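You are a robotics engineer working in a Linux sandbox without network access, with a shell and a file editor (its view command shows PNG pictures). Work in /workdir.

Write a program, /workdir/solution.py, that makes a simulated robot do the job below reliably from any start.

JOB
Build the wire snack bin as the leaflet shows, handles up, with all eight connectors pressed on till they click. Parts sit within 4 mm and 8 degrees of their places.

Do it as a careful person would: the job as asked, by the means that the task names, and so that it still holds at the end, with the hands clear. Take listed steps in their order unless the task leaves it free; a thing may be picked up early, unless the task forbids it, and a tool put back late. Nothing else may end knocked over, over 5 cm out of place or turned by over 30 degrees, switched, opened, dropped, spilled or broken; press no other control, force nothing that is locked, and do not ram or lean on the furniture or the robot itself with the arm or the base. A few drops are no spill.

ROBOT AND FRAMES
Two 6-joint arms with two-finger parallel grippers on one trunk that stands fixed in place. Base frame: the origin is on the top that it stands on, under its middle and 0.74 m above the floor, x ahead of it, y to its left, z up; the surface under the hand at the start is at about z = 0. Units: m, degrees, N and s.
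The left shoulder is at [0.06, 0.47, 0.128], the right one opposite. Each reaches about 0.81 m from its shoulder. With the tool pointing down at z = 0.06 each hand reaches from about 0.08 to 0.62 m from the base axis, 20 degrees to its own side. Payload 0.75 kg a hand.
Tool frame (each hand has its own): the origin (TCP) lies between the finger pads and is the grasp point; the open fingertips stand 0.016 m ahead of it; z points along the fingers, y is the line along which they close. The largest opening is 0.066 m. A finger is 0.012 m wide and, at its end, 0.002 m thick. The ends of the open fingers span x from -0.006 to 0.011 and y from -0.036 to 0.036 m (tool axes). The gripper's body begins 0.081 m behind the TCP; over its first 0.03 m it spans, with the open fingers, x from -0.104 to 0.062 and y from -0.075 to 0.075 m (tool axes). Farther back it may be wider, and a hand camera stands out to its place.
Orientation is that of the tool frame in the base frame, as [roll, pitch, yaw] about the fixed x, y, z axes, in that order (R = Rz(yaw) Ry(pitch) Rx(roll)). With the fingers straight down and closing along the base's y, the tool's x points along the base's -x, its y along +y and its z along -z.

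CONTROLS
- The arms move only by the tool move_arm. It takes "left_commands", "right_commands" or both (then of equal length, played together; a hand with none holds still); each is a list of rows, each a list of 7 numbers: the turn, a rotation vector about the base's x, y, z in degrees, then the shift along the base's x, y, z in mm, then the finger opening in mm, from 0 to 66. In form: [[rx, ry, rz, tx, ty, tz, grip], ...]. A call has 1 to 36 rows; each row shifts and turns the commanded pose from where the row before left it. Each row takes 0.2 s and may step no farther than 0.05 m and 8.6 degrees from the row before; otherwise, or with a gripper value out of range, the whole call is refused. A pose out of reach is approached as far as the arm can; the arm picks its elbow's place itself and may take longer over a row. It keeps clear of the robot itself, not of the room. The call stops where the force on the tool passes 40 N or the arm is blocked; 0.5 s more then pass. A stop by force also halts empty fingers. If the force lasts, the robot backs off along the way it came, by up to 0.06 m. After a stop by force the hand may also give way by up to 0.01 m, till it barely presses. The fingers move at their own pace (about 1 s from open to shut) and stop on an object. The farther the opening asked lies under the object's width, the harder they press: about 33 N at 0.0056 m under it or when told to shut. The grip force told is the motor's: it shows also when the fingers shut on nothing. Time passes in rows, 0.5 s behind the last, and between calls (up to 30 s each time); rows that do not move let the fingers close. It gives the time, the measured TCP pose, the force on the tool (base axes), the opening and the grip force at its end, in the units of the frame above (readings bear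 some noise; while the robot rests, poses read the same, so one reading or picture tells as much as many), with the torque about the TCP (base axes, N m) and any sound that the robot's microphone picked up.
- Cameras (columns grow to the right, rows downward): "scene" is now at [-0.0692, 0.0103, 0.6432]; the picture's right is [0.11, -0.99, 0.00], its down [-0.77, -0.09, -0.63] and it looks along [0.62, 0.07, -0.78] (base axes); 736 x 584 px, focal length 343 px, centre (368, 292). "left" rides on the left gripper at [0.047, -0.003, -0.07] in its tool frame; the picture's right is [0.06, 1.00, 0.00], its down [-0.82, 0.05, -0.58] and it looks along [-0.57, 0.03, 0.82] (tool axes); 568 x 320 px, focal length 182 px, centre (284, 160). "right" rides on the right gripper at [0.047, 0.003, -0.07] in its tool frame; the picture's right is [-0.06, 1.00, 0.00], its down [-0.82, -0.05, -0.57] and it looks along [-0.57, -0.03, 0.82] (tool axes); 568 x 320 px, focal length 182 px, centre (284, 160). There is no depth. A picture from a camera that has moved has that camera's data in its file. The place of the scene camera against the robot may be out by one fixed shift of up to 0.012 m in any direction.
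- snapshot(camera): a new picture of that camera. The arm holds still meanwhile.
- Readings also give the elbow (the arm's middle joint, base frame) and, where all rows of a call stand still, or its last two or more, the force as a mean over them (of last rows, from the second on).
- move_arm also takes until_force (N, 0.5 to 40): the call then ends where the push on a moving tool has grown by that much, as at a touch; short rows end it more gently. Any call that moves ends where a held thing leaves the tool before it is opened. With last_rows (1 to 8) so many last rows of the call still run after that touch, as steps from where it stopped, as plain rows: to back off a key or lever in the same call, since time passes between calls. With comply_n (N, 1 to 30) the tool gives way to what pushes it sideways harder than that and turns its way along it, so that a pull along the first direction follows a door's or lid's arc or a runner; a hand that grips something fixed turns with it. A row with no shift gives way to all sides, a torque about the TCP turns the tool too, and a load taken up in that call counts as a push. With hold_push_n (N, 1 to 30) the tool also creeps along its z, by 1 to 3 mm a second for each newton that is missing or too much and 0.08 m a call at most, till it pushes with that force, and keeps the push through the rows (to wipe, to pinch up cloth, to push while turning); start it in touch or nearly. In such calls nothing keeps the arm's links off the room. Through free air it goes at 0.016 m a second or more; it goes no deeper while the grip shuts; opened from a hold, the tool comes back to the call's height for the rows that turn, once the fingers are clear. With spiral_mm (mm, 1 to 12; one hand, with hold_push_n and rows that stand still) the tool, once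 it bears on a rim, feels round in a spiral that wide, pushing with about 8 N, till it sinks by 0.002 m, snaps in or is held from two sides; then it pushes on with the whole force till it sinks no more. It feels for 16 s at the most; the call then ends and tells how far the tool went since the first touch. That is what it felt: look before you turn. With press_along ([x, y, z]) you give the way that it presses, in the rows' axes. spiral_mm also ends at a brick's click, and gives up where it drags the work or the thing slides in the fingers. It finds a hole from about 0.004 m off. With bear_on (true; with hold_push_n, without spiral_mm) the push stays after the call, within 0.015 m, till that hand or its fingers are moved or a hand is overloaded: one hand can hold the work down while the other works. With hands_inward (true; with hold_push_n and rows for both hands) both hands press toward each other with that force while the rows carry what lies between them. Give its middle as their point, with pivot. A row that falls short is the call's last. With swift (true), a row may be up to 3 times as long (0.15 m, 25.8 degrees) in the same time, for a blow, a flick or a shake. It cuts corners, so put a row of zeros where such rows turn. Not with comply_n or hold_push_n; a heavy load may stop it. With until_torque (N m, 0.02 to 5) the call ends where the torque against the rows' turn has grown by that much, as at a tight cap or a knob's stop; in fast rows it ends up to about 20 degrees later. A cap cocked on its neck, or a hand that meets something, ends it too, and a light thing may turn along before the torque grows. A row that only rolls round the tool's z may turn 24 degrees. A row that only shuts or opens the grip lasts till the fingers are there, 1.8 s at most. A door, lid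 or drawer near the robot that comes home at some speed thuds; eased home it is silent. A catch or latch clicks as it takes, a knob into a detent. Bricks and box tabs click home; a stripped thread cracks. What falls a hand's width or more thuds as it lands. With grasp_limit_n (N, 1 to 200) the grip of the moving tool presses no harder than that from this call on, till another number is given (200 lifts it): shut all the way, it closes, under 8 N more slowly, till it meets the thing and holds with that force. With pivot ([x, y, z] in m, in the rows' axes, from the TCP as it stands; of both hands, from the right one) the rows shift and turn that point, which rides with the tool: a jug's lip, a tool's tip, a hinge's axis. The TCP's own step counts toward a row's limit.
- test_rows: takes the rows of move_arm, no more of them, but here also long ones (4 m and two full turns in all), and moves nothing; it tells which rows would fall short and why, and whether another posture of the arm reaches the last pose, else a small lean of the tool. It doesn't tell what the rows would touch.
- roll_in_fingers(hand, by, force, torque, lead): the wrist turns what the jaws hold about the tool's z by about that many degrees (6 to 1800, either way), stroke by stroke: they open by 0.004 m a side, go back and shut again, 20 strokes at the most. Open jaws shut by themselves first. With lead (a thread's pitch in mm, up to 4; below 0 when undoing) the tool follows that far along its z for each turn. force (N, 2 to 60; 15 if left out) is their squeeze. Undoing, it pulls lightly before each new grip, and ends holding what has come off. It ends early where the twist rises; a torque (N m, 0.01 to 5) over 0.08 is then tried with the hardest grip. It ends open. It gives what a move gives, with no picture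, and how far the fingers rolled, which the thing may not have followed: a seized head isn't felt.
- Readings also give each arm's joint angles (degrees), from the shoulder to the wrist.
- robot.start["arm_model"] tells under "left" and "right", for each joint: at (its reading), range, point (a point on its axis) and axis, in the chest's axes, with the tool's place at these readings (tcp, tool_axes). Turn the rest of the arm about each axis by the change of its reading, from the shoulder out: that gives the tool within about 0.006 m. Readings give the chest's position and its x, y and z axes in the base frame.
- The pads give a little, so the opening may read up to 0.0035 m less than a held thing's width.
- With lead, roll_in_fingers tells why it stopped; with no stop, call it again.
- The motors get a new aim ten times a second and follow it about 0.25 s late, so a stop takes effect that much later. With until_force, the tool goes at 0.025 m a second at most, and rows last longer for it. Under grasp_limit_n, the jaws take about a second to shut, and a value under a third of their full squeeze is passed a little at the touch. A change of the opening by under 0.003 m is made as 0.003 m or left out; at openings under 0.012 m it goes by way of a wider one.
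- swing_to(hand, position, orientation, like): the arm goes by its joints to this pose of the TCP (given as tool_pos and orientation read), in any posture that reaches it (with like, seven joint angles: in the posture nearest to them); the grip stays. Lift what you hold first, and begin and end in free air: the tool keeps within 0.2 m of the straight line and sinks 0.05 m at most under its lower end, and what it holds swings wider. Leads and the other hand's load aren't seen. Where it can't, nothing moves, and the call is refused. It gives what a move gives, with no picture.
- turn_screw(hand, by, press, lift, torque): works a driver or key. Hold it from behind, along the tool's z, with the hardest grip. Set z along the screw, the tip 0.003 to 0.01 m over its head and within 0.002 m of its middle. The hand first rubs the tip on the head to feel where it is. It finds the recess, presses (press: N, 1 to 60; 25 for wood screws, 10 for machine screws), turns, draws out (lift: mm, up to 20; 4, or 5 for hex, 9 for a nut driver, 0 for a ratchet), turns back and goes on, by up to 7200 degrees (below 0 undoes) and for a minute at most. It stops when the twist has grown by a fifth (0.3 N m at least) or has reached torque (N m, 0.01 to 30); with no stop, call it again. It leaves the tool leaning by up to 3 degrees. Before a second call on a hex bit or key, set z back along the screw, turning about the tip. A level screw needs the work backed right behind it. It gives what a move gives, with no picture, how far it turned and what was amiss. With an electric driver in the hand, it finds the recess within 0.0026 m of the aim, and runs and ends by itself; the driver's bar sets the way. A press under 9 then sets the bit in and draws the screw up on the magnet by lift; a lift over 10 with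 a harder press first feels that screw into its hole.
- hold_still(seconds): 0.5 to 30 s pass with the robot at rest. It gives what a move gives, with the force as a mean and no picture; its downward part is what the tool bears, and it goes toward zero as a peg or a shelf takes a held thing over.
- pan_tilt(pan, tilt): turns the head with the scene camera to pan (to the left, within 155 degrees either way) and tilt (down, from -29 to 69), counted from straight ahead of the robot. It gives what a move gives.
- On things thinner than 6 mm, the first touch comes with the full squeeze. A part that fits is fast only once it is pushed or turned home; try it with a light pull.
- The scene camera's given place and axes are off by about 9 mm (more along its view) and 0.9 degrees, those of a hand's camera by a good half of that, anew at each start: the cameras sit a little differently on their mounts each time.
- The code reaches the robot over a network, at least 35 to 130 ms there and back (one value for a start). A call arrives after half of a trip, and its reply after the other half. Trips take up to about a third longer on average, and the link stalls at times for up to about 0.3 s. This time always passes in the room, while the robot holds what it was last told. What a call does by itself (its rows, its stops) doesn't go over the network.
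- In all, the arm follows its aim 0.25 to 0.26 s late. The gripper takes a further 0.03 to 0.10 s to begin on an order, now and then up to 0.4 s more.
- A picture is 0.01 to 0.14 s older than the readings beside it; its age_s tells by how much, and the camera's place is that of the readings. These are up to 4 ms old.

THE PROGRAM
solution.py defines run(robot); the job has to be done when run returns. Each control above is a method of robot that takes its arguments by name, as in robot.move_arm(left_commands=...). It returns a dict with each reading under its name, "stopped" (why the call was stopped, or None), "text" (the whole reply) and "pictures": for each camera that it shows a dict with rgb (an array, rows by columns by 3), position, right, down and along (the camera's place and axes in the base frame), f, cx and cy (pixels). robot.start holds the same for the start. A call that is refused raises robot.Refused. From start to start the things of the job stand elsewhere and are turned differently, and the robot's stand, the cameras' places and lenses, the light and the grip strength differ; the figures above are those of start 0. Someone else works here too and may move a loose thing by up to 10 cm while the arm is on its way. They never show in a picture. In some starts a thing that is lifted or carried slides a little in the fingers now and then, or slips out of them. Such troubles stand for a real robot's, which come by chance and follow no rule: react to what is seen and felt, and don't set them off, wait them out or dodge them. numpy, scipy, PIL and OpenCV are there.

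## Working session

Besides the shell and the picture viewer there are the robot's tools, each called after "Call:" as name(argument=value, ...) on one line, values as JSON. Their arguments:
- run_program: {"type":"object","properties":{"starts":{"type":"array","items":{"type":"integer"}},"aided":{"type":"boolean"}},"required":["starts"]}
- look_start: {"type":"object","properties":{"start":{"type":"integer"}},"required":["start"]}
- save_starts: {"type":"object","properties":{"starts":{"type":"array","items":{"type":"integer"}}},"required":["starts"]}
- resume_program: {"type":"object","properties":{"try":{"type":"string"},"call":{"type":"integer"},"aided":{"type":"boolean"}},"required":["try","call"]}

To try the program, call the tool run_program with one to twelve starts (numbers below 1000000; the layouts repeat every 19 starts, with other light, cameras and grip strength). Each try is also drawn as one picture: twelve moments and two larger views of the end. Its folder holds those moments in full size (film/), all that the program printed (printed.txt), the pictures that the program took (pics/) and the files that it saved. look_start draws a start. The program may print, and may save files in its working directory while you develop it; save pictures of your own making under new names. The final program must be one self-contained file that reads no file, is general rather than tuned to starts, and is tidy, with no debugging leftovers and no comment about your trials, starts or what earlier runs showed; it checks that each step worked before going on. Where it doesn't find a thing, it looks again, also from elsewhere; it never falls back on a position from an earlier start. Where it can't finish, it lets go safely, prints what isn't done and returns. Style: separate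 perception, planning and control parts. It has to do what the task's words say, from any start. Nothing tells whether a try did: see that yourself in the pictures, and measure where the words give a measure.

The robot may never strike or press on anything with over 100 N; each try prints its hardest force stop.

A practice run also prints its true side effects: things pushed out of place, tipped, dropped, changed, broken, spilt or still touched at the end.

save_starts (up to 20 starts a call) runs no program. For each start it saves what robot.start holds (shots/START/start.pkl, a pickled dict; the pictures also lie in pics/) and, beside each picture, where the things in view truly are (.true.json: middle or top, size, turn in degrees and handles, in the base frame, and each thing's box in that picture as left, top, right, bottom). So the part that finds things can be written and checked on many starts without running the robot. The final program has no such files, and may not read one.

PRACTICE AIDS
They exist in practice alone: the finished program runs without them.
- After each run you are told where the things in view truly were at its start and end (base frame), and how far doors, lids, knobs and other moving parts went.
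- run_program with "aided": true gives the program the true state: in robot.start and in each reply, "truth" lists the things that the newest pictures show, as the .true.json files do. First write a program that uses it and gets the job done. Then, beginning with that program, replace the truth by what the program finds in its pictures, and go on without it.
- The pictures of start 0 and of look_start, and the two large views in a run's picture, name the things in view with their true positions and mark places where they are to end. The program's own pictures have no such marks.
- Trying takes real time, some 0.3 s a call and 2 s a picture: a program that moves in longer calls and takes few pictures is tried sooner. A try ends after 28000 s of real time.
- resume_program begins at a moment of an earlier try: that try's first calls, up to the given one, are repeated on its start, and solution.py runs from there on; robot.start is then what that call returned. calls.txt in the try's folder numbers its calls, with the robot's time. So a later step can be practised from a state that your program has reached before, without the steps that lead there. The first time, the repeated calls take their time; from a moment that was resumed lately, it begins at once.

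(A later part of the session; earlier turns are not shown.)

```bash
cd /workdir; cat src/00_head.py src/10_geometry.py src/20_arm.py src/25_parts.py
```

```text
"""Builds the wire snack bin."""

from copy import copy
from dataclasses import dataclass
from functools import partial
from itertools import product

import cv2
import numpy as np
from scipy.optimize import nnls
from scipy.spatial.distance import cdist
from scipy.spatial.transform import Rotation
# ---------------------------------------------------------------------------
# Geometry (metres and radians; a pose is a 4 x 4 matrix in the base frame)
# ---------------------------------------------------------------------------

DEG = np.pi / 180
UP = np.array([0.0, 0.0, 1.0])


def turn(axis, angle):
    """Rotation matrices about the x, y or z axis (0, 1, 2), for one angle or many."""
    angle = np.asarray(angle, float)
    i, j = (axis + 1) % 3, (axis + 2) % 3
    R = np.zeros(angle.shape + (3, 3))
    R[..., axis, axis] = 1
    R[..., i, i] = R[..., j, j] = np.cos(angle)
    R[..., j, i] = np.sin(angle)
    R[..., i, j] = -R[..., j, i]
    return R


def rotation(vector):
    return Rotation.from_rotvec(vector).as_matrix()


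def rotvec(R):
    return Rotation.from_matrix(R).as_rotvec()


def pose(R=np.eye(3), t=(0, 0, 0)):
    R, t = np.asarray(R, float), np.asarray(t, float)
    T = np.zeros(np.broadcast_shapes(R.shape[:-2], t.shape[:-1]) + (4, 4))
    T[..., :3, :3], T[..., :3, 3], T[..., 3, 3] = R, t, 1
    return T


def flat(x, y, yaw, z=0.0):
    """Pose of an upright thing."""
    return pose(turn(2, yaw), np.stack(np.broadcast_arrays(x, y, z), -1))


def shift(x=0.0, y=0.0, z=0.0):
    return pose(t=(x, y, z))


def inv(T):
    return np.linalg.inv(T)


def place(T, points):
    """Points (n, 3) carried by one pose or by many."""
    return points @ np.swapaxes(T[..., :3, :3], -1, -2) + T[..., None, :3, 3]


def yaw_of(T):
    return np.arctan2(T[..., 1, 0], T[..., 0, 0])


def lean_of(T):
    return np.arccos(np.clip(T[..., 2, 2], -1, 1))


def levelled(T, z=0.0):
    return flat(T[0, 3], T[1, 3], yaw_of(T), z)


def wrap(angle, period=2 * np.pi):
    return (angle + period / 2) % period - period / 2


def gap(A, B):
    """Turn (about its own origin) and shift that take pose A to pose B."""
    return np.concatenate([rotvec(B[..., :3, :3] @ np.swapaxes(A[..., :3, :3], -1, -2)),
                           B[..., :3, 3] - A[..., :3, 3]], -1)


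def nudged(T, step):
    return pose(rotation(step[..., :3]) @ T[..., :3, :3], T[..., :3, 3] + step[..., 3:])


def norm(v):
    return np.linalg.norm(v, axis=-1)


def grid(*axes):
    """All combinations of the values, one row each."""
    return np.stack(np.meshgrid(*axes, indexing="ij"), -1).reshape(-1, len(axes))


def span(reach, step):
    return np.arange(-reach, reach + step / 2, step)


def leeway(turns, shifts, axes=np.eye(3)):
    """Information matrix of a pose that may be off by so many degrees and mm along the axes."""
    blocks = np.kron(np.eye(2), axes)
    spread = np.r_[np.ones(3) * turns * DEG, np.ones(3) * shifts / 1000]
    return blocks @ np.diag(spread ** -2.0) @ blocks.T


def pointing(heading, tilt):
    """Tool axes with the fingers down, tipped by `tilt` toward `heading`; the camera is below."""
    return turn(2, heading) @ turn(1, np.pi - np.asarray(tilt))


class Arm:
    """Kinematics of one arm: as the motors read it, and as it truly is after calibration."""

    # joint offsets (6), give under gravity (2), tilt (2) and shift (3) of its foot,
    # turn (3) and shift (3) of its camera: how large each may be
    SPREAD = np.r_[np.array([1.0, 1.0, 1.0, 3.0, 2.5, 2.0]) * DEG, [0.08 * DEG] * 2,
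                   [0.5 * DEG] * 2, [0.004] * 3, [0.7 * DEG] * 3, [0.005] * 3]
    WEIGHTS = np.array([8.0, 5.0, 3.5, 6.0])  # N: upper arm, two halves of the forearm, hand
    LIVE = [0, 1, 3, 4, 5, 6]  # the readings list a joint that this arm lacks

    def __init__(self, start, side):
        model = start["arm_model"][side]
        points = np.array(model["point"])[self.LIVE] + start["chest position"]
        self.side = side
        self.shoulder = points[1]
        up = np.sign(model["axis"][0][2])
        self.signs = np.array([up, 1, 1, up, 1, up])
        self.limits = np.sort(np.array(model["range"])[self.LIVE] * self.signs[:, None]) * DEG
        at = np.array(model["at"])[self.LIVE] * self.signs * DEG
        upper = (points[2] - points[1]) @ turn(2, at[0]) @ turn(1, at[1])
        self.upper = np.round(upper, 2) * [1, 0, 1]
        self.fore = round(norm(points[4] - points[2]), 2)
        self.hand = round(norm(np.array(model["tcp"]) + start["chest position"] - points[4]), 2)
        self.told_mount = inv(self.read_tool(start)) @ camera_pose(start["pictures"][side])
        self.mount_count = 1
        self.errors = np.zeros(len(self.SPREAD))

    def read_tool(self, reply):
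        angles = reply[self.side + "_orientation"]
        return pose(Rotation.from_euler("xyz", angles, degrees=True).as_matrix(),
                    reply[self.side + "_tool_pos"])

    def read_joints(self, reply):
        """The rounded joint readings, refined by the reading of the tool's pose."""
        q = np.array(reply[self.side + "_joint angles"])[self.LIVE] * self.signs * DEG
        T = self.chain(q)[0]
        slope = self.jacobian(q, T[:3, 3])
        weighed = slope.T @ leeway(0.06, 0.2)
        return q + np.linalg.solve(weighed @ slope + np.eye(6) / (0.03 * DEG) ** 2,
                                   weighed @ gap(T, self.read_tool(reply)))

    def chain(self, q):
        """Ideal tool pose, and a point on and the axis of each joint."""
        q = np.asarray(q)
        waist = turn(2, q[..., 0])
        fore = waist @ turn(1, q[..., 1] + q[..., 2])
        rolled = fore @ turn(2, q[..., 3])
        R = rolled @ turn(1, q[..., 4]) @ turn(2, q[..., 5])
        elbow = self.shoulder + waist @ turn(1, q[..., 1]) @ self.upper
        wrist = elbow + self.fore * fore[..., 2]
        root = np.broadcast_to(self.shoulder, elbow.shape)
        points = np.stack([root, root, elbow, wrist, wrist, wrist], -2)
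        axes = np.stack([waist[..., 2], waist[..., 1], waist[..., 1], fore[..., 2],
                         rolled[..., 1], R[..., 2]], -2)
        return pose(R, wrist + self.hand * R[..., 2]), points, axes

    def solve(self, T, near=None):
        """Ideal joint angles for tool poses, and by how much (rad) they stay inside the limits."""
        d = T[..., :3, 3] - self.hand * T[..., :3, 2] - self.shoulder
        a, b, far = norm(self.upper), self.fore, norm(d)
        crook = np.arctan2(self.upper[0], self.upper[2])
        cosine = (far ** 2 - a * a - b * b) / (2 * a * b)
        bend = np.arccos(np.clip(cosine, -1, 1))
        q0 = np.arctan2(d[..., 1], d[..., 0])
        q1 = (np.arctan2(norm(d[..., :2]), d[..., 2]) - crook
              - np.arctan2(b * np.sin(bend), a + b * np.cos(bend)))
        q2 = bend + crook
        W = np.swapaxes(turn(2, q0) @ turn(1, q1 + q2), -1, -2) @ T[..., :3, :3]
        q = np.stack([q0, q1, q2, np.arctan2(W[..., 1, 2], W[..., 0, 2]),
                      np.arccos(np.clip(W[..., 2, 2], -1, 1)),
                      np.arctan2(W[..., 2, 1], -W[..., 2, 0])], -1)
        if near is not None:
            q = near + wrap(q - near)
        room = np.minimum(q - self.limits[:, 0], self.limits[:, 1] - q).min(-1)
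        stretch = np.where(cosine > 1, 1 - cosine, bend) - 8 * DEG
        return q, np.minimum(room, np.minimum(stretch, q[..., 4] - 10 * DEG))

    def jacobian(self, q, point):
        """Turn and shift of a point that rides on the tool, for each joint (6 x 6)."""
        _, points, axes = self.chain(q)
        return np.c_[axes, np.cross(axes, point - points)].T

    def gravity(self, q):
        """Torque of the arm's own weight on its shoulder and elbow."""
        T, points, axes = self.chain(q)
        root, elbow, wrist = points[..., 1, :], points[..., 2, :], points[..., 3, :]
        centres = np.stack([0.3 * root + 0.7 * elbow, 0.7 * elbow + 0.3 * wrist,
                            0.2 * elbow + 0.8 * wrist, 0.55 * wrist + 0.45 * T[..., :3, 3]], -2)
        out = (centres * np.cross(axes[..., 1, :], UP)[..., None, :]).sum(-1)
        outs = (points[..., 1:3, :] * np.cross(axes[..., 1, :], UP)[..., None, :]).sum(-1)
        return np.stack([(out - outs[..., :1]) @ self.WEIGHTS,
                         (out - outs[..., 1:])[..., 1:] @ self.WEIGHTS[1:]], -1)

    def _bent(self, q, errors):
        bent = np.zeros(np.shape(q)) + errors[:6]
        bent[..., 1:3] += errors[6:8] * (self.gravity(q) - [6.0, 3.0])
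        return bent

    def _footing(self, errors):
        R = turn(0, errors[8]) @ turn(1, errors[9])
        return pose(R, self.shoulder - R @ self.shoulder + errors[10:13])

    def tool(self, q, errors=None):
        """True tool pose at these readings."""
        errors = self.errors if errors is None else errors
        return self._footing(errors) @ self.chain(q + self._bent(q, errors))[0]

    def mount(self, errors=None):
        """True camera pose in the tool frame."""
        return nudged(self.told_mount, (self.errors if errors is None else errors)[13:])

    def note_mount(self, tool, camera):
        """Averages the noise out of the told place of the camera on the hand."""
        self.mount_count += 1
        self.told_mount = nudged(self.told_mount,
                                 gap(self.told_mount, inv(tool) @ camera) / self.mount_count)

    def camera(self, told, errors=None):
        """True camera pose for the one that is told with a picture."""
        return self.tool(self.solve(told @ inv(self.told_mount))[0], errors) @ self.mount(errors)

    def joints(self, T, near=None):
        """Readings that put the true tool at T, and their room to the limits."""
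        q, room = self.solve(inv(self._footing(self.errors)) @ T, near)
        q = q - self._bent(q, self.errors)
        inside = np.minimum(q - self.limits[:, 0], self.limits[:, 1] - q).min(-1)
        return q, np.minimum(room, np.minimum(inside, q[..., 2] - 20 * DEG))


class Mast:
    """The scene camera, whose told pose is off by a fixed turn and shift."""

    SPREAD = np.r_[[0.7 * DEG] * 3, [0.008] * 3]

    def __init__(self):
        self.errors = np.zeros(6)

    def camera(self, told, errors=None):
        return nudged(told, self.errors if errors is None else errors)


def camera_pose(picture):
    axes = np.array([picture["right"], picture["down"], picture["along"]]).T
    return pose(Rotation.from_matrix(axes).as_matrix(), picture["position"])


# ---------------------------------------------------------------------------
# The kit and the hand (each part's frame lies in the middle of its underside)
# ---------------------------------------------------------------------------

STUDS = np.array([[0.11, 0.075, 0], [-0.11, 0.075, 0], [-0.11, -0.075, 0], [0.11, -0.075, 0]])
RADIUS = 0.018  # of the connectors and of the discs under the studs
DISC_HEIGHT = 0.004
STUD_HEIGHT = 0.016
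WIRE = 0.002  # radius of the panels' frames
TRAY = (0.27, 0.21, 0.011)
TRAY_FLOOR = 0.004
LEAFLET = (0.193, 0.42, 0.265)  # its board rises from the +x edge of its plate and leans back
LEAFLET_LEAN = 30 * DEG


@dataclass(frozen=True)
class Kind:
    name: str
    length: float
    height: float
    slots: tuple = ()  # of a connector: the heights between which their sides run straight
    handle: float = 0.0  # of a panel: how far it rises above the top edge


FOOT = Kind("foot connector", 2 * RADIUS, 0.035, slots=(0.015, 0.028))
TOP = Kind("top connector", 2 * RADIUS, 0.030, slots=(0.009, 0.021))
LONG = Kind("long panel", 0.214, 0.115, handle=0.023)
SHORT = Kind("short panel", 0.144, 0.115)


@dataclass(eq=False)
class Part:
    kind: Kind
    pose: np.ndarray


WIDEST = 0.066
# Balls (x, y, z, radius) in the tool frame; a finger's y counts outward from its pad.
FINGER_BALLS = np.array([
    [-1, 1, 14, 2], [6, 1, 14, 2], [-3, 4, 4, 4], [8, 4, 4, 4], [-5, 7, -8, 7], [10, 7, -8, 7],
    [-7, 12, -24, 11], [13, 12, -24, 11], [-10, 15, -44, 14], [20, 15, -44, 14],
    [-6, 14, -64, 14], [16, 14, -64, 14]]) / 1000
BODY_BALLS = np.array(
    [[x, y, -88, 17] for x in (-6, 16) for y in (-62, -31, 0, 31, 62)]
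    + [[52, 0, -82, 14], [-82, -8, -116, 26], [-82, 8, -116, 26], [-45, 0, -122, 22],
       [0, 0, -120, 36], [0, 0, -160, 40], [0, 0, -200, 45]]) / 1000


def both_fingers(rows, opening):
    """Rows (x, y, z, ...) of one finger, set at this opening and mirrored for the other."""
    one = np.array(rows, float)
    one[:, 1] += opening / 2
    other = one.copy()
    other[:, 1] *= -1
    return one, other
```

```bash
cd /workdir; cat src/30_vision.py src/32_fingers.py src/33_plan.py src/34_floor.py src/36_connectors.py
```

```text
# ---------------------------------------------------------------------------
# Perception: laying line models of known parts over pictures
# ---------------------------------------------------------------------------

DARK_EDGE, ANY_EDGE = 0.0, -1.0  # a mark is one of these, or a dark wire of a given radius


class View:
    """One picture, the true pose of its camera, and the pixels that the own hand hides."""

    def __init__(self, picture, name):
        self.name = name
        self.rgb = picture["rgb"].astype(np.float32)
        self.grey = self.rgb @ np.float32([0.5, 0.4, 0.1])
        self.focal = picture["f"]
        self.centre = np.array([picture["cx"], picture["cy"]]) - 0.5
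        self.told = self.camera = camera_pose(picture)
        self.hidden = np.zeros(self.grey.shape, bool)

    @property
    def eye(self):
        return self.camera[:3, 3]

    def project(self, points):
        local = (points - self.eye) @ self.camera[:3, :3]
        depth = np.maximum(local[..., 2], 1e-3)
        return self.centre + self.focal * local[..., :2] / depth[..., None], depth

    def ray(self, pixels):
        flat_part = (np.asarray(pixels, float) - self.centre) / self.focal
        return np.insert(flat_part, 2, 1.0, axis=-1) @ self.camera[:3, :3].T

    def at_height(self, pixels, z):
        ray = self.ray(pixels)
        return self.eye + ray * ((z - self.eye[2]) / ray[..., 2])[..., None]

    def shows(self, pixels):
        rows, columns = self.hidden.shape
        u, v = np.moveaxis(np.rint(np.clip(pixels, -1, 1e4)).astype(int), -1, 0)
        inside = (u >= 2) & (u < columns - 2) & (v >= 2) & (v < rows - 2)
        return inside & ~self.hidden[np.clip(v, 0, rows - 1), np.clip(u, 0, columns - 1)]


def sample(image, pixels):
    """Image values at an array of pixel positions of any shape."""
    spots = np.asarray(pixels, np.float32).reshape(-1, 2)
    padded = np.pad(spots, ((0, -len(spots) % 1024), (0, 0))).reshape(-1, 1024, 2)
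    values = cv2.remap(image, padded, None, cv2.INTER_LINEAR, borderMode=cv2.BORDER_REPLICATE)
    values = values.reshape((-1,) + image.shape[2:])[:len(spots)]
    return values.reshape(pixels.shape[:-1] + image.shape[2:])


def marks(points, along, outward, kind):
    """Rows of a line model: point, direction of the line, its outer side, kind of mark."""
    points = np.asarray(points, float).reshape(-1, 3)
    return np.c_[points, np.broadcast_to(along, points.shape),
                 np.broadcast_to(outward, points.shape), np.full(len(points), kind)]


def line(a, b, kind, outward=(0, 0, 0), step=0.005):
    a, b = np.array(a, float), np.array(b, float)
    count = max(2, int(norm(b - a) / step))
    return marks(a + np.outer((np.arange(count) + 0.5) / count, b - a), (b - a) / norm(b - a),
                 outward, kind)


def spokes(count):
    angles = np.arange(count) * 2 * np.pi / count
    return np.c_[np.cos(angles), np.sin(angles), np.zeros(count)]


def rim(eye, centre, radius, height, kind, count=40):
    """The round parts of the outline of an upright cylinder, seen from above."""
    out = spokes(count)
    points = centre + radius * out
    points[((eye - points) * out).sum(1) < 0, 2] += height
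    return marks(points, np.cross(UP, out), out, kind)


def carried(T, model):
    R = T[:3, :3].T
    return np.c_[place(T, model[:, :3]), model[:, 3:6] @ R, model[:, 6:9] @ R, model[:, 9]]


def follow_marks(view, model, reach):
    """Seeks each mark across its line: that direction, the pixel found, weight, in sight."""
    pixels, depth = view.project(model[:, :3])
    along = view.project(model[:, :3] + 1e-4 * model[:, 3:6])[0] - pixels
    along /= norm(along)[:, None] + 1e-12
    across = along[:, ::-1] * [-1, 1]
    outward = view.project(model[:, :3] + 1e-4 * model[:, 6:9])[0] - pixels
    across[(outward * across).sum(1) < 0] *= -1
    offsets = span(reach, 0.5)
    track = pixels[:, None] + offsets[:, None] * across[:, None]

    def beside(image, rows, distance):
        spots = track[rows] + (np.reshape(distance, (-1, 1)) * across[rows])[:, None]
        return sum(sample(image, spots + k * along[rows, None]) for k in (-1, 0, 1)) / 3

    response = np.zeros(track.shape[:2])
    rows = model[:, 9] > 0
    if rows.any():
        half = np.maximum(model[rows, 9] * view.focal / depth[rows], 0.5)
        a, b = beside(view.grey, rows, -half - 1.2), beside(view.grey, rows, half + 1.2)
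        core = (beside(view.grey, rows, -0.6 * half) + beside(view.grey, rows, 0.6 * half)) / 2
        response[rows] = ((a + b) / 2 - core - 0.25 * abs(a - b)) / ((a + b) / 2 + 10)
    rows = model[:, 9] == DARK_EDGE
    if rows.any():
        a, b = beside(view.grey, rows, -0.8), beside(view.grey, rows, 0.8)
        response[rows] = (b - a) / (b.max(1, keepdims=True) + 10)
    rows = model[:, 9] == ANY_EDGE
    if rows.any():
        a, b = beside(view.rgb, rows, -0.8), beside(view.rgb, rows, 0.8)
        response[rows] = norm(b - a) / (np.maximum(a, b).max((1, 2))[:, None] + 10)
    best = np.argmax((response * np.exp(-0.25 * (offsets / reach) ** 2))[:, 1:-1], 1) + 1
    a, b, c = (response[np.arange(len(model)), best + k] for k in (-1, 0, 1))
    offset = offsets[best] + np.clip(0.25 * (a - c) / np.minimum(a - 2 * b + c, -1e-6), -0.5, 0.5)
    found = pixels + offset[:, None] * across
    seen = view.shows(pixels) & view.shows(found) & (depth > 0.015)
    return across, found, np.clip((b - 0.04) / 0.15, 0, 1) * (b >= a) * (b >= c) * seen, seen


@dataclass
class Match:
    pose: np.ndarray
    information: np.ndarray
    count: int  # marks that lie on their lines in the pictures
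    share: float  # of the marks in sight


def match(views, shape, guess, prior, reaches, start=None, noise=0.4):
    """Refines the pose of a shape (a function from the eye's place to a line model)."""
    T = guess if start is None else start
    for reach in reaches:
        found = []
        for view in views:
            model = shape((view.eye - T[:3, 3]) @ T[:3, :3])
            found.append((view, model[:, :3], *follow_marks(view, carried(T, model), reach)))
        for tolerance in np.array([0.3, 0.15, 0.15]) * reach:
            information, pull, count = prior.copy(), -prior @ gap(guess, T), 0
            for view, points, across, pixels, weight, _ in found:
                arms = points @ T[:3, :3].T
                now, depth = view.project(arms + T[:3, 3])
                miss = ((pixels - now) * across).sum(1)
                slope = np.c_[across * view.focal, -(across * (now - view.centre)).sum(1)]
                slope = slope / depth[:, None] @ view.camera[:3, :3].T
                slope = np.c_[np.cross(arms, slope), slope]
                trust = weight / (1 + (miss / tolerance) ** 2) / noise ** 2
                information += (slope * trust[:, None]).T @ slope
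                pull += slope.T @ (trust * miss)
                count += int(((weight > 0.15) & (abs(miss) < 0.7)).sum())
            T = nudged(T, np.linalg.solve(information, pull))
    return Match(T, information, count, count / max(sum(f[-1].sum() for f in found), 1))
# The inner and the upper edge of a finger as its camera sees them, and what else it covers.
FINGER_EDGES = np.array([[-1.4, 0.0, 16], [-21.8, 5.6, -40], [8.2, 1.6, 16], [13.8, 13.8, -12]]) / 1000
FINGER_COVER = np.array([[8.2, 0, 16], [-1.4, 0, 16], [-34, 9, -72], [16.2, 19, -24],
                         [26, 5, -42], [26, 30, -42], [30, 30, -62], [30, 6, -62]]) / 1000


def match_fingers(view, mount, opening):
    """The tool frame in a hand camera's picture, for a rough pose of the camera on the hand."""
    model = []
    for side, (a, b, c, d) in zip((1, -1), both_fingers(FINGER_EDGES, opening)):
        model += [line(a, b, DARK_EDGE, (-1, -side, 0), 0.003),
                  line(c, d, DARK_EDGE, (1, side, 0), 0.002)]
    view = copy(view)
    view.camera, view.hidden = mount, np.zeros_like(view.hidden)
    return match([view], lambda eye: np.vstack(model), np.eye(4), leeway(1, 6),
                 (30, 20, 12, 6, 3, 2))


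def hide_fingers(view, tool, opening):
    cover = np.zeros(view.hidden.shape, np.uint8)
    for points in both_fingers(FINGER_COVER, opening):
        pixels = np.clip(view.project(place(tool, points))[0], -3000, 3000).astype(np.int32)
        cv2.fillConvexPoly(cover, cv2.convexHull(pixels), 1)
    view.hidden = cv2.dilate(cover, np.ones((7, 7))) > 0
class PlanView:
    """A picture laid on a level plane, to seek flat patterns in; its rows run along x."""

    def __init__(self, view, centre, reach, half, z, cell):
        self.steps = span(round(half / cell) * cell, cell)
        steps = span(reach + half, cell)
        self.points = grid(centre[0] + steps, centre[1] + steps, z).reshape(len(steps), -1, 3)
        pixels, depth = view.project(self.points)
        self.seen = view.shows(pixels) & (depth > 0.01)
        self.rgb = sample(view.rgb, pixels) * self.seen[..., None]

    def seek(self, image, pattern, yaws):
        """Where the pattern (inner and outer weights at local points) fits best at each yaw."""
        size, found = len(self.steps), []
        for yaw in yaws:
            local = grid(self.steps, self.steps) @ turn(2, yaw)[:2, :2]
            inner, outer = pattern(local.reshape(size, size, 2))
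            weights = inner / inner.sum() - 1.3 * outer / outer.sum()
            score = cv2.matchTemplate(np.float32(image), np.float32(weights), cv2.TM_CCORR)
            i, j = np.unravel_index(score.argmax(), score.shape)
            found.append((score[i, j], *self.points[i + size // 2, j + size // 2, :2], yaw))
        return [flat(*row[1:]) for row in sorted(found, reverse=True)]


LYING_FLAT = leeway([0.2, 0.2, 5], [15, 15, 1])


def find_rectangle(view, size, centre, reach, yaws, sides=4):
    """A pale tray or plate on the wood; with three sides, the one toward +x may be hidden."""
    half = np.array(size[:2]) / 2
    plan = PlanView(view, centre, reach, norm(half) + 0.03, size[2], 0.005)
    blue = plan.rgb[..., 2] / (plan.rgb[..., 0] + 1)
    wood = np.percentile(blue[plan.seen], 30)
    pale = np.clip((blue - wood) / (0.9 - wood) * 2 - 1, -1, 1) * (plan.rgb[..., 0] > 70)

    def pattern(local):
        out = (abs(local) - half).max(-1)
        counts = (local[..., 0] < 0.5 * half[0]) | (sides == 4)
        return 1.0 * ((out < 0) & (out > -0.025) & counts), 1.0 * ((out > 0) & (out < 0.025) & counts)

    corners = np.c_[half * [[1, 1], [-1, 1], [-1, -1], [1, -1]], np.full(4, size[2])]
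    model = np.vstack([line(corners[i], corners[(i + 1) % 4], ANY_EDGE, step=0.01)
                       for i in range(sides)])
    found = match([view], lambda eye: model, plan.seek(pale, pattern, yaws)[0], LYING_FLAT, (4, 3, 2))
    return levelled(found.pose) if found.share > 0.35 else None
def floor_shape(eye, feet=(), mesh=True):
    """Line model of the floor panel: discs (some with feet on), frame and, if asked, mesh."""
    model = []
    for corner, stud in enumerate(STUDS):
        disc = rim(eye, stud, RADIUS, DISC_HEIGHT, DARK_EDGE)
        outer = (abs(disc[:, :2]) > abs(stud[:2]) + 0.002).any(1)
        model.append(disc[outer & ((disc[:, 2] == 0) | (corner not in feet))])
    for s in (-1, 1):
        model.append(line([-0.088, s * 0.07265, 0.0018], [0.088, s * 0.07265, 0.0018], WIRE))
        model.append(line([s * 0.10775, -0.053, 0.0018], [s * 0.10775, 0.053, 0.0018], WIRE))
    if mesh:
        pitch = np.array([0.0144, 0.0146, 1])
        model.append(marks(grid(span(6.5, 1), span(4.5, 1), 0.0023) * pitch, (0, 1, 0), 0, 0.0007))
        model.append(marks(grid(span(7, 1), span(4, 1), 0.0023) * pitch, (1, 0, 0), 0, 0.0007))
    model = np.vstack(model)
    model = model[norm(abs(model[:, :2]) - STUDS[0, :2]) > RADIUS - 0.0005]
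    for corner in feet:
        model = model[~behind(eye, model[:, :3], STUDS[corner], DISC_HEIGHT + FOOT.height)]
    return model


def behind(eye, points, centre, height):
    """Which low points a connector standing at `centre` hides from an eye above."""
    run = (eye - points)[:, :2] * (height / max(eye[2], height))
    along = np.clip(((centre - points)[:, :2] * run).sum(1) / (run ** 2).sum(1), 0, 1)
    return (along > 0) & (norm((points - centre)[:, :2] + along[:, None] * run) < RADIUS + 0.001)


def floor_pattern(local):
    to_disc = norm(abs(local) - STUDS[0, :2]) - RADIUS
    to_frame = (abs(local) - STUDS[0, :2]).max(-1)
    outside = np.minimum(to_disc, to_frame)
    return (1.0 * (to_disc < 0) + (abs(to_frame + 0.002) < 0.003) + 0.1 * (to_frame < 0),
            1.0 * ((outside > 0.003) & (outside < 0.012)))


def seek_floor(view, centre, reach, yaws):
    """Rough poses of the floor panel within `reach` of a point, the likeliest first."""
    plan = PlanView(view, centre, reach, 0.165, 0.002, 0.003)
    red = plan.rgb[..., 0]
    around = cv2.morphologyEx(red, cv2.MORPH_CLOSE, np.ones((19, 19)))
    dark = np.minimum((around - red) / (around + 20), 0.5) * plan.seen
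    return plan.seek(cv2.GaussianBlur(dark, (0, 0), 0.8), floor_pattern, yaws)


def match_floor(view, guesses, prior, feet=()):
    """The floor panel's pose in a hand camera's picture, or None where no guess leads to it."""
    best = None
    for guess in guesses:
        for reaches in (4, 3, 2), (12, 8, 5, 3, 2):
            outline = match([view], partial(floor_shape, feet=feet, mesh=False), guess, prior, reaches)
            found = match([view], partial(floor_shape, feet=feet), guess, prior, (2, 1.5),
                          outline.pose)
            if outline.count > 50 and outline.share > 0.7 and found.share > 0.7:
                best = found if best is None or found.count > best.count else best
    return best
def connector_shape(kind, slots=True):
    """Line model of a connector: its outline and the mouths of its slots."""
    edge = DARK_EDGE if kind is FOOT else ANY_EDGE

    def shape(eye):
        out = spokes(48)
        facing = out @ eye > RADIUS
        notched = abs(out[:, :2]).min(1) < 0.3 * slots
        low = facing & ~(notched & (kind is TOP))
        high = (kind is TOP) | (~facing & ~notched)
        model = [marks(RADIUS * out[rows] + z * UP, np.cross(UP, out[rows]), out[rows], edge)
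                 for rows, z in ((low, 0), (high, kind.height))]
        away = norm(eye[:2])
        if away > 1.5 * RADIUS:
            bearing = np.arctan2(eye[1], eye[0])
            for angle in bearing + np.array([-1, 1]) * np.arccos(RADIUS / away):
                side = turn(2, angle)[:, 0]
                model.append(line(RADIUS * side + 0.004 * UP,
                                  RADIUS * side + (kind.height - 0.004) * UP, edge, side, 0.004))
        for side in spokes(4) if slots else ():
            sight = eye - RADIUS * side - np.mean(kind.slots) * UP
            square_on = sight @ side / norm(sight[:2])
            if square_on > 0.4 and sight @ side > 0.15 * norm(sight):
                a, b = (RADIUS * side + z * UP for z in kind.slots)
                model.append(line(a, b, 0.0023 * square_on, step=0.0015))
        return np.vstack(model)

    return shape


def slot_yaw(views, kind, T):
    """The turn about its axis, within 45 degrees, that lays a connector's slots on dark bars."""
    out = spokes(180)
    points = place(T, (RADIUS * out[:, None] + np.linspace(*kind.slots, 6)[:, None] * UP))
    total, weights = np.zeros(45), np.zeros(45)
    for view in views:
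        pixels, depth = view.project(points)
        sight = view.eye - points[:, 3]
        facing = (sight * (out @ T[:3, :3].T)).sum(1) / norm(sight)
        grey = np.log(sample(view.grey, pixels) + 5)
        core = sum(np.roll(grey, k, 0) for k in range(-2, 3)) / 5
        sides = np.minimum(np.roll(core, 7, 0), np.roll(core, -7, 0))
        usable = view.shows(pixels).all(1) & (facing > 0.03)
        weight = (facing * (usable & np.roll(usable, 7) & np.roll(usable, -7))
                  / depth[:, 3]).reshape(4, 45)
        total += (weight * np.median(sides - core, 1).reshape(4, 45)).sum(0)
        weights += weight.sum(0)
    bar = total / (weights + 0.3 * weights.max() + 1e-9)
    return wrap(2 * DEG * bar.argmax(), np.pi / 2), bar.max()


def seek_connectors(views, centre, reach):
    """Places where all pictures that show them have the outline of an upright connector."""
    steps = span(reach, 0.003)
    spots = grid(centre[0] + steps, centre[1] + steps, 0.003).astype(np.float32)
    total, seen = np.zeros(len(spots)), np.zeros(len(spots))
    for view in views:
        image = cv2.GaussianBlur(np.log(view.rgb + 20), (0, 0), 1.0)
        slopes = [cv2.Sobel(image, cv2.CV_32F, *order) / 8 for order in ((1, 0), (0, 1))]
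        rows = np.flatnonzero(view.shows(view.project(spots + 0.016 * UP)[0]))
        score = np.zeros(len(rows))
        for out in spokes(20):
            points = spots[rows] + RADIUS * out
            points[:, 2] += 0.031 * ((view.eye - points) @ out < 0)
            pixels = view.project(points)[0]
            along = view.project(points + 0.001 * np.cross(UP, out))[0] - pixels
            along /= norm(along)[:, None] + 1e-9
            du, dv = (sample(slope, pixels) for slope in slopes)
            across = norm(du * along[:, 1:] - dv * along[:, :1])
            lengthwise = norm(du * along[:, :1] + dv * along[:, 1:])
            score += np.tanh((across - lengthwise) / 0.06) * view.shows(pixels) / 20
        total[rows] += score
        seen[rows] += 1
    score, found = total / (seen + 0.3), []
    while score.max() > 0.25 and len(found) < 16:
        found.append(spots[score.argmax()])
        score[norm(spots - found[-1]) < 1.6 * RADIUS] = 0
    return [flat(x, y, 0, z) for x, y, z in found]


def connector_kind(views, T):
    """A foot is black and a top connector grey, against what lies around it."""
    ratios = []
    for view in views:
        top, around = (view.project(place(T, spokes(16) * radius + z * UP))[0]
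                       for radius, z in ((0.011, 0.03), (0.035, 0)))
        if view.shows(top).all():
            ratios.append(np.median(sample(view.grey, top))
                          / np.percentile(sample(view.grey, around), 80))
    return FOOT if ratios and min(ratios) < 0.36 else TOP


def match_connector(views, kind, guess, prior, reaches=(5, 3, 2), slots=True):
    """A connector's pose, or None; with `slots`, its yaw as well."""
    found = match(views, connector_shape(kind, False), guess, prior, reaches)
    if slots:
        yaw, contrast = slot_yaw(views, kind, found.pose)
        if contrast < 0.15:
            return None
        spin = flat(0, 0, yaw)
        found = match(views, connector_shape(kind), guess @ spin, prior, (2, 2), found.pose @ spin)
    return found if found.count > 15 and found.share > 0.5 else None
```

```bash
cd /workdir; cat src/40_calibration.py src/45_eyes.py src/50_planning.py
```

```text
class Calibration:
    """Fits the errors of the arms and cameras to all sightings of the floor panel and fingers."""

    UNMODELLED = np.linalg.inv(leeway(0.07, 0.3))
    AT_ODDS = 50  # a rise in the squared misfit that noise does not explain

    def __init__(self, rigs):
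        self.rigs = rigs
        self.stands = np.zeros((0, 3))  # x, y and yaw of each place where the panel has lain
        self.sightings = []
        self.fingers = {}
        self.cost = 0.0

    def _weight(self, found):
        return np.linalg.cholesky(np.linalg.inv(np.linalg.inv(found.information)
                                                + self.UNMODELLED)).T

    def add_fingers(self, name, mount, found):
        self.fingers[name] = inv(mount) @ found.pose, self._weight(found)
        self._accept(*self._fit(self.sightings, self.stands))

    def add_floor(self, name, view, found, moved):
        """Takes in a sighting and gives the panel's pose, or None if the sighting cannot be true."""
        elsewhere = np.vstack([self.stands, [*found.pose[:2, 3], yaw_of(found.pose)]])
        for stands in [elsewhere] if moved or not self.sightings else [self.stands, elsewhere]:
            sightings = self.sightings + [(name, view.told, inv(view.camera) @ found.pose,
                                           self._weight(found), len(stands) - 1)]
            values, cost = self._fit(sightings, stands)
            if cost < self.cost + self.AT_ODDS:
                self.sightings = sightings
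                self._accept(values, cost)
                return flat(*self.stands[-1])
        return None

    def _split(self, values):
        *errors, stands = np.split(values, np.cumsum([len(r.SPREAD) for r in self.rigs.values()]))
        return dict(zip(self.rigs, errors)), stands.reshape(-1, 3)

    def _accept(self, values, cost):
        errors, self.stands = self._split(values)
        self.cost = cost
        for name, rig in self.rigs.items():
            rig.errors = errors[name]

    def _fit(self, sightings, stands):
        stacks = {name: [np.array(column) for column in zip(*(s[1:] for s in sightings
                                                              if s[0] == name))]
                  for name in self.rigs if any(s[0] == name for s in sightings)}
        spread = np.concatenate([rig.SPREAD for rig in self.rigs.values()])

        def misses(values):
            errors, places = self._split(values)
            parts = [values[:len(spread)] / spread]
            for name, (told, seen, weight, stand) in stacks.items():
                floors = self.rigs[name].camera(told, errors[name]) @ seen
                parts.append((weight @ gap(flat(*places[stand].T), floors)[..., None]).ravel())
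            for name, (seen, weight) in self.fingers.items():
                parts.append(weight @ gap(np.eye(4), self.rigs[name].mount(errors[name]) @ seen))
            return np.concatenate(parts)

        values = np.concatenate([rig.errors for rig in self.rigs.values()] + [stands.ravel()])
        for _ in range(3):
            miss = misses(values)
            slope = np.array([misses(values + step) - miss for step in 1e-6 * np.eye(len(values))])
            step = np.linalg.lstsq(slope.T / 1e-6, -miss, rcond=None)[0]
            values = values + step
            if abs(step).max() < 0.003:
                break
        return values, (misses(values) ** 2).sum()
class Eyes:
    """Takes pictures and keeps the cameras' calibration and the room's model up to date."""

    ROUGH, FINE = leeway(4, 20), leeway([0.7, 0.7, 2], [6, 6, 3])
    STANDING = leeway([0.4, 0.4, 45], [6, 6, 2.5])

    def __init__(self, robot, hands, room):
        self.robot, self.room = robot, room
        self.hands = {hand.side: hand for hand in hands}
        self.rigs = {"scene": Mast(), **{hand.side: hand.arm for hand in hands}}
        self.calibration = Calibration(self.rigs)

    def snap(self, name):
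        picture = self.robot.snapshot(camera=name)["pictures"][name]
        if name in self.hands:
            self.rigs[name].note_mount(self.hands[name].read_pose, camera_pose(picture))
        return self.posed(View(picture, name))

    def posed(self, view):
        """Brings a picture's camera pose and finger mask up to the newest calibration."""
        rig = self.rigs[view.name]
        view.camera = rig.camera(view.told)
        if view.name in self.hands:
            hide_fingers(view, view.camera @ inv(rig.mount()), self.hands[view.name].width)
        return view

    def sight_fingers(self, view):
        mount = self.rigs[view.name].mount()
        found = match_fingers(view, mount, self.hands[view.name].width)
        if found.share > 0.85 and view.name not in self.calibration.fingers:
            self.calibration.add_fingers(view.name, mount, found)
            self.posed(view)

    def sight_fixtures(self, view):
        """The leaflet and the trays in a scene picture; says whether all are known by now."""
        room = self.room
        for name, found in (
                ("leaflet", find_rectangle(view, (*LEAFLET[:2], 0.002), (0.2, 0), 0.22,
                                           span(40, 4) * DEG, sides=3)),
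                ("tray", find_rectangle(view, TRAY, (0.55, 0.38), 0.18, span(88, 4) * DEG)),
                ("rack", find_rectangle(view, TRAY, (0.52, -0.22), 0.18, span(88, 4) * DEG))):
            if found is not None:
                setattr(room, name, found)
        return all(T is not None for T in (room.leaflet, room.tray, room.rack))

    def _like_before(self, T):
        """The panel looks the same after a half turn; its corners keep their numbers."""
        before = self.room.floor
        if before is not None and abs(wrap(yaw_of(T) - yaw_of(before))) > np.pi / 2:
            return T @ flat(0, 0, np.pi)
        return T

    def sight_floor(self, view, moved=False, rough=False):
        """Finds the floor panel in a picture, near its last place or else farther off."""
        room, feet = self.room, self.room.fitted(FOOT)
        if view.name == "scene":
            guess = self._like_before(seek_floor(view, (0.52, 0.05), 0.25, span(88, 4) * DEG)[0])
            found = match([view], partial(floor_shape, feet=feet, mesh=False), guess,
                          leeway(1, 10), (4, 3, 2, 2))
            found = found if found.share > 0.7 else None
        else:
            found = None if rough else match_floor(view, [room.floor], self.FINE, feet)
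            if found is None:
                guesses = seek_floor(view, room.floor[:2, 3], 0.13,
                                     yaw_of(room.floor) + span(45, 3) * DEG)
                found = match_floor(view, guesses[:3], self.ROUGH if rough else self.FINE, feet)
        floor = found and self.calibration.add_floor(view.name, view, found, moved)
        if floor is None:
            return False
        room.floor = floor
        self.posed(view)
        return True

    def sight_connectors(self, views):
        """Lists the loose connectors anew from several pictures of the tray and its surroundings."""
        room, found = self.room, []
        for guess in seek_connectors(views, room.tray[:2, 3] - [0.07, 0], 0.28):
            if norm(place(room.floor, STUDS)[:, :2] - guess[:2, 3]).min() < 1.5 * RADIUS:
                continue
            kind = connector_kind(views, guess)
            fit = match_connector(views, kind, guess, self.STANDING)
            if fit and all(norm(gap(fit.pose, p.pose)[3:]) > 1.5 * RADIUS for _, p in found):
                found.append((fit.share, Part(kind, fit.pose)))
        found.sort(key=lambda entry: -entry[0])
        room.loose = [part for part in room.loose if not part.kind.slots]
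        for kind in FOOT, TOP:
            room.loose += [part for _, part in found if part.kind is kind][:4 - len(room.fitted(kind))]

    def sight_connector(self, view, part):
        """Measures a loose connector afresh; says whether it is still where it was."""
        found = match_connector([view], part.kind, part.pose, self.STANDING, (10, 6, 3, 2))
        if found:
            part.pose = levelled(found.pose, found.pose[2, 3])
        return bool(found)

    def sight_held_connector(self, view):
        hand = self.hands[view.name]
        tool = view.camera @ inv(hand.arm.mount())
        prior = leeway([1, 2, 1], [2, 0.5, 2], tool[:3, :3])
        prior[:3, :3] -= np.outer(*[prior[:3, :3] @ UP] * 2) / (UP @ prior[:3, :3] @ UP + 10)
        found = match_connector([view], hand.load.kind, tool @ hand.load.pose, prior, (12, 8, 4, 2))
        if found:
            hand.load.pose = inv(tool) @ found.pose
        return bool(found)
# ---------------------------------------------------------------------------
# Planning
# ---------------------------------------------------------------------------

PARKED = np.array([0, -10, 85, 0, 100, 0]) * DEG


def block(T, size, rounding=0.0):
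    """An obstacle standing on the pose T: a box whose upright edges may be rounded."""
    return T @ shift(z=size[2] / 2), np.array(size) / 2 - [rounding, rounding, 0], rounding


def part_blocks(kind, T):
    if kind.slots:
        return [block(T, (kind.length, kind.length, kind.height), RADIUS)]
    handle = [block(T, (0.07, 2 * WIRE, kind.height + kind.handle))] if kind.handle else []
    return [block(T, (kind.length, 2 * WIRE, kind.height))] + handle


def part_balls(kind, T):
    if kind.slots:
        points, radius = np.array([[0, 0, kind.height / 2]]), RADIUS + 0.004
    else:
        along = np.linspace(-0.5, 0.5, 9) * (kind.length - 0.012)
        points, radius = grid(along, 0, np.linspace(0.006, kind.height - 0.006, 5)), 0.007
    return np.c_[place(T, points), np.full(len(points), radius)]


def hand_balls(opening, load=None):
    """The hand, and the part that it holds (posed in the tool frame), as balls."""
    rows = [*both_fingers(FINGER_BALLS, opening), BODY_BALLS + [0, 0, 0, 0.003]]
    return np.vstack(rows + ([part_balls(load.kind, load.pose)] if load else []))


def arm_balls(arm, q, hand):
    """Centres (for each posture) and radii of the balls of a hand and of its arm."""
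    root, elbow, wrist = np.moveaxis(arm.chain(q)[1][..., 1:4, :], -2, 0)
    links = [elbow + share * (wrist - elbow) for share in (0, 0.2, 0.4, 0.6, 0.8)]
    links += [root + share * (elbow - root) for share in (0.4, 0.7)]
    return (np.concatenate([place(arm.tool(q), hand[:, :3]), np.stack(links, -2)], -2),
            np.r_[hand[:, 3], np.full(len(links), 0.045)])


@dataclass
class Obstacles:
    blocks: list
    balls: tuple = (np.zeros((0, 3)), np.zeros(0))  # of the other arm
    table: bool = True

    def clearance(self, centres, radii):
        """For each set of balls, how far the nearest is from any obstacle (up to 6 cm)."""
        least = np.minimum(centres[..., 2] - radii if self.table else np.inf,
                           np.full(centres.shape[:-1], 0.06))
        radii = np.broadcast_to(radii, least.shape)
        for T, half, rounding in self.blocks:
            near = norm(centres - T[:3, 3]) - radii < norm(half) + rounding + 0.06
            out = abs((centres[near] - T[:3, 3]) @ T[:3, :3]) - half
            beside = norm(np.maximum(out[:, :2], 0)) + np.minimum(out[:, :2].max(1), 0) - rounding
            distance = (np.hypot(np.maximum(beside, 0), np.maximum(out[:, 2], 0))
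                        + np.minimum(np.maximum(beside, out[:, 2]), 0))
            least[near] = np.minimum(least[near], distance - radii[near])
        if len(self.balls[1]):
            apart = cdist(centres.reshape(-1, 3), self.balls[0]) - self.balls[1]
            least = np.minimum(least, apart.min(1).reshape(least.shape) - radii)
        return least.min(-1)


class Room:
    """What is known of the table. Built parts are posed in the frame of the floor panel."""

    def __init__(self):
        self.floor = self.leaflet = self.tray = self.rack = None
        self.rack_known = False
        self.loose = []
        self.built = {}

    def fitted(self, kind):
        return [seat[1] for seat in self.built if seat[0] is kind]

    def fixtures(self):
        board = self.leaflet @ pose(turn(1, -LEAFLET_LEAN), (LEAFLET[0] / 2, 0, 0))
        return [block(board @ shift(x=-0.06), (0.12, LEAFLET[1], LEAFLET[2] / np.cos(LEAFLET_LEAN))),
                block(self.leaflet, (*LEAFLET[:2], 0.01)), block(self.tray, (*TRAY[:2], 0.008)),
                block(self.rack, (*TRAY[:2], 0.022 if self.rack_known else 0.145))]

    def around_bin(self, skip=()):
        return self.fixtures() + [b for part in self.loose if part not in skip
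                                  for b in part_blocks(part.kind, part.pose)]

    def bin(self, floor, skip=()):
        blocks = [block(floor, (*2 * (STUDS[0, :2] + RADIUS), DISC_HEIGHT), RADIUS)]
        blocks += [block(floor @ shift(*stud), (0.01, 0.01, STUD_HEIGHT)) for stud in STUDS]
        return blocks + [b for part in self.built.values() if part not in skip
                         for b in part_blocks(part.kind, floor @ part.pose)]

    def blocks(self, skip=()):
        return self.around_bin(skip) + self.bin(self.floor, skip)


def strain(arm, poses, hand, obstacles, least=0.002, roomy=0.012):
    """Joint angles for tool poses, and a cost that grows near obstacles and joint limits."""
    q, room = arm.joints(poses)
    cost = np.full(room.shape, np.inf)
    reached = room > 3 * DEG
    if reached.any():
        clear = obstacles.clearance(*arm_balls(arm, q[reached], hand))
        cost[reached] = np.where(clear < least, np.inf,
                                 3 * np.clip(1 - clear / roomy, 0, 1) ** 2
                                 + 3 * np.clip(1 - room[reached] / (25 * DEG), 0, 1) ** 2)
    return q, cost


def route(arm, start, goal, hand, obstacles, margin=0.02):
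    """Postures to pass through, straight in joint space, or None."""
    ends = obstacles.clearance(*arm_balls(arm, np.array([start, goal]), hand))

    def asides(q):
        raised, room = arm.joints(pose(t=np.outer([0.04, 0.08, 0.14], UP)) @ arm.tool(q), q)
        drawn = q - np.outer([12, 25, 40], [0, DEG, 0, 0, 0, 0])
        return [q, *raised[room > 3 * DEG], *drawn, np.r_[q[0], PARKED[1:]]]

    def stepped(vias):
        legs = [np.linspace(a, b, 2 + int(abs(b - a).max() / (2 * DEG)))
                for a, b in zip([start] + vias, vias + [goal])]
        return np.vstack(legs)

    options = [[a, b] for a, b in product(asides(start), asides(goal))]
    options.sort(key=lambda vias: abs(np.diff([start, *vias, goal], axis=0)).max(1).sum())
    for vias in options:
        path = stepped(vias)
        centres, radii = arm_balls(arm, path, hand)
        gone = np.r_[0, np.cumsum(norm(np.diff(centres[:, 0], axis=0)))]
        needed = np.minimum(margin, np.minimum(ends[0] + 0.2 * gone,
                                               ends[1] + 0.2 * (gone[-1] - gone)) - 0.002)
        if (obstacles.clearance(centres, radii) >= needed).all():
            return [q for q in vias if q is not start and q is not goal] + [goal]
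    return None


def bearing(arm, points):
    out = points - arm.shoulder
    return np.arctan2(out[..., 1], out[..., 0])


def viewpoints(arm, target, distances, rolls=(0,)):
    """Tool poses whose camera has the target between the fingertips, and their lines of sight."""
    heading, tilt, roll, distance = grid(bearing(arm, target) + span(90, 15) * DEG,
                                         np.arange(-20, 71, 10) * DEG, rolls, distances).T
    R = pointing(heading, tilt) @ turn(2, roll)
    mount = arm.mount()
    sights = R @ mount[:3, :3] @ np.array([0, -0.29, 0.957])
    return pose(R, target - distance[:, None] * sights - R @ mount[:3, 3]), sights


def fresh_view(arm, target, distances, steepness, hand, obstacles, taken, rolls=(0,)):
    """A posture for a picture of the target that differs from the postures already taken."""
    poses, sights = viewpoints(arm, target, distances, rolls)
    down = np.arcsin(-sights[:, 2]) / DEG
    keep = (down > steepness[0]) & (down < steepness[1])
    q, cost = strain(arm, poses[keep], hand, obstacles, 0.04, 0.06)
    cost = cost + abs(q[:, 3]) * 0.2 + abs(q[:, 5]) * 0.2 - 2 * np.sin(down[keep] * DEG)
    if taken:
        cost -= 3 * np.minimum(cdist(q * [3, 2, 2, 1, 1, 0.5], np.array(taken)
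                                     * [3, 2, 2, 1, 1, 0.5]).min(1), 1.5)
    return q[cost.argmin()] if np.isfinite(cost).any() else None


CONNECTOR_OPENING = 0.048
SEAT_HEIGHTS = {FOOT: DISC_HEIGHT, TOP: 0.112, LONG: 0.014, SHORT: 0.014}
BACKED = shift(z=-0.045)  # in the tool frame: where the hand waits and looks before it grips


def connector_seat(kind, corner):
    return shift(*STUDS[corner, :2], SEAT_HEIGHTS[kind])


def connector_grips(kind):
    """Tool poses in a connector's frame, and how little each is liked."""
    heading, tilt, depth = grid(np.arange(0, 360, 7.5) * DEG,
                                np.array([12, 20, 28, 36, 44, 52]) * DEG, [0.005, 0.009]).T
    grips = pose(pointing(heading, tilt), np.outer(kind.height - depth, UP)) @ shift(x=-0.002)
    return grips, abs(tilt / DEG - 18) / 20 + 0.3 * (depth < 0.008)


def twist(q):
    """Pressing with a rolled forearm loads its weakest joint."""
    return 0.5 * abs(np.sin(q[..., 3]))


def plan_connector(arm, parts, seat, room, other):
    """The loose connector to fetch, the grip on it and its pose on the seat; None if none works."""
    kind = parts[0].kind
    grips, cost = connector_grips(kind)
    seats = seat @ flat(0, 0, np.arange(4) * np.pi / 2)
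    hand = hand_balls(CONNECTOR_OPENING)
    obstacles = Obstacles(room.blocks(), other)
    q, placing = strain(arm, seats[:, None] @ grips, hand_balls(0.042), obstacles, roomy=0.006)
    placing += twist(q) + strain(arm, shift(z=0.03) @ seats[:, None] @ grips, hand, obstacles)[1]
    cost = cost + placing.min(0)
    usable = np.flatnonzero(np.isfinite(cost))
    best, choice = np.inf, None
    for part in parts if len(usable) else ():
        obstacles = Obstacles(room.blocks([part]), other)
        total = cost[usable] + sum(share * strain(arm, T, hand, obstacles)[1] for share, T in (
            (1.0, part.pose @ grips[usable]), (0.3, part.pose @ grips[usable] @ BACKED),
            (0.3, shift(z=0.05) @ part.pose @ grips[usable])))
        if total.min() < best:
            best, k = total.min(), usable[total.argmin()]
            choice = part, grips[k], inv(seat) @ seats[placing[:, k].argmin()]
    return choice


def footprint(floors):
    points = np.vstack([np.linspace(STUDS[i - 1], STUDS[i], 7)[1:] for i in range(4)])
    return place(floors, points + 0.005 * UP), np.full(len(points), RADIUS)


def site_cost(arm, floors, obstacles):
    """How awkward it is for the arm to build on the floor panel at these poses."""
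    farthest = norm((place(floors, STUDS) - arm.shoulder)[..., :2]).max(-1)
    askew = abs(wrap(yaw_of(floors) - bearing(arm, floors[..., :3, 3]) - np.pi / 4, np.pi / 2))
    clear = obstacles.clearance(*footprint(floors))
    return (np.maximum(farthest - 0.59, 0) + 0.025 * askew
            + 0.7 * np.maximum(0.035 - clear, 0) + 1.0 * (clear < 0.012))


def plan_drag(arm, room, other):
    """A foot, a grip on it and the floor panel's way to a better site; None if none is better."""
    around = Obstacles(room.around_bin(), table=False)
    x, y, yaw = *room.floor[:2, 3], yaw_of(room.floor)
    moves = grid(span(0.24, 0.012), span(0.2, 0.0125), span(105, 7.5) * DEG)
    moves = moves[x + moves[:, 0] > room.leaflet[0, 3] + 0.18]
    cost = site_cost(arm, flat(*(moves + [x, y, yaw]).T), around)
    cost += 0.02 * norm(moves[:, :2]) + 0.005 * abs(moves[:, 2])
    now = site_cost(arm, room.floor[None], around)[0]
    needed = min(0.008, around.clearance(*footprint(room.floor[None]))[0] - 0.002)
    grips, dislike = connector_grips(FOOT)
    grips, dislike = grips[1::2], dislike[1::2]
    share = np.linspace(0, 1, 21)[:, None]
    tried = 0
    for k in np.argsort(cost)[:600]:
        if cost[k] > now - 0.012 or tried == 40:
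            break
        for shifting, turning in (share, share), (share ** 2, share ** 0.5), (share ** 0.5, share ** 2):
            way = flat(*([x, y, yaw] + moves[k] * np.c_[shifting, shifting, turning]).T)
            if around.clearance(*footprint(way)).min() < needed:
                continue
            tried += 1
            for corner in room.fitted(FOOT):
                held = way[::5, None] @ room.built[FOOT, corner].pose @ grips
                held = np.concatenate([held, held[[0, -1]] @ BACKED])
                q, costs = strain(arm, held, hand_balls(CONNECTOR_OPENING),
                                  Obstacles(room.around_bin(), other), 0.005)
                costs = dislike + costs.max(0) + np.where(
                    abs(np.diff(q[:5], axis=0)).max((0, 2)) > 60 * DEG, np.inf, 0)
                if costs.min() < 5:
                    return corner, grips[costs.argmin()], way
            break
    return None
```

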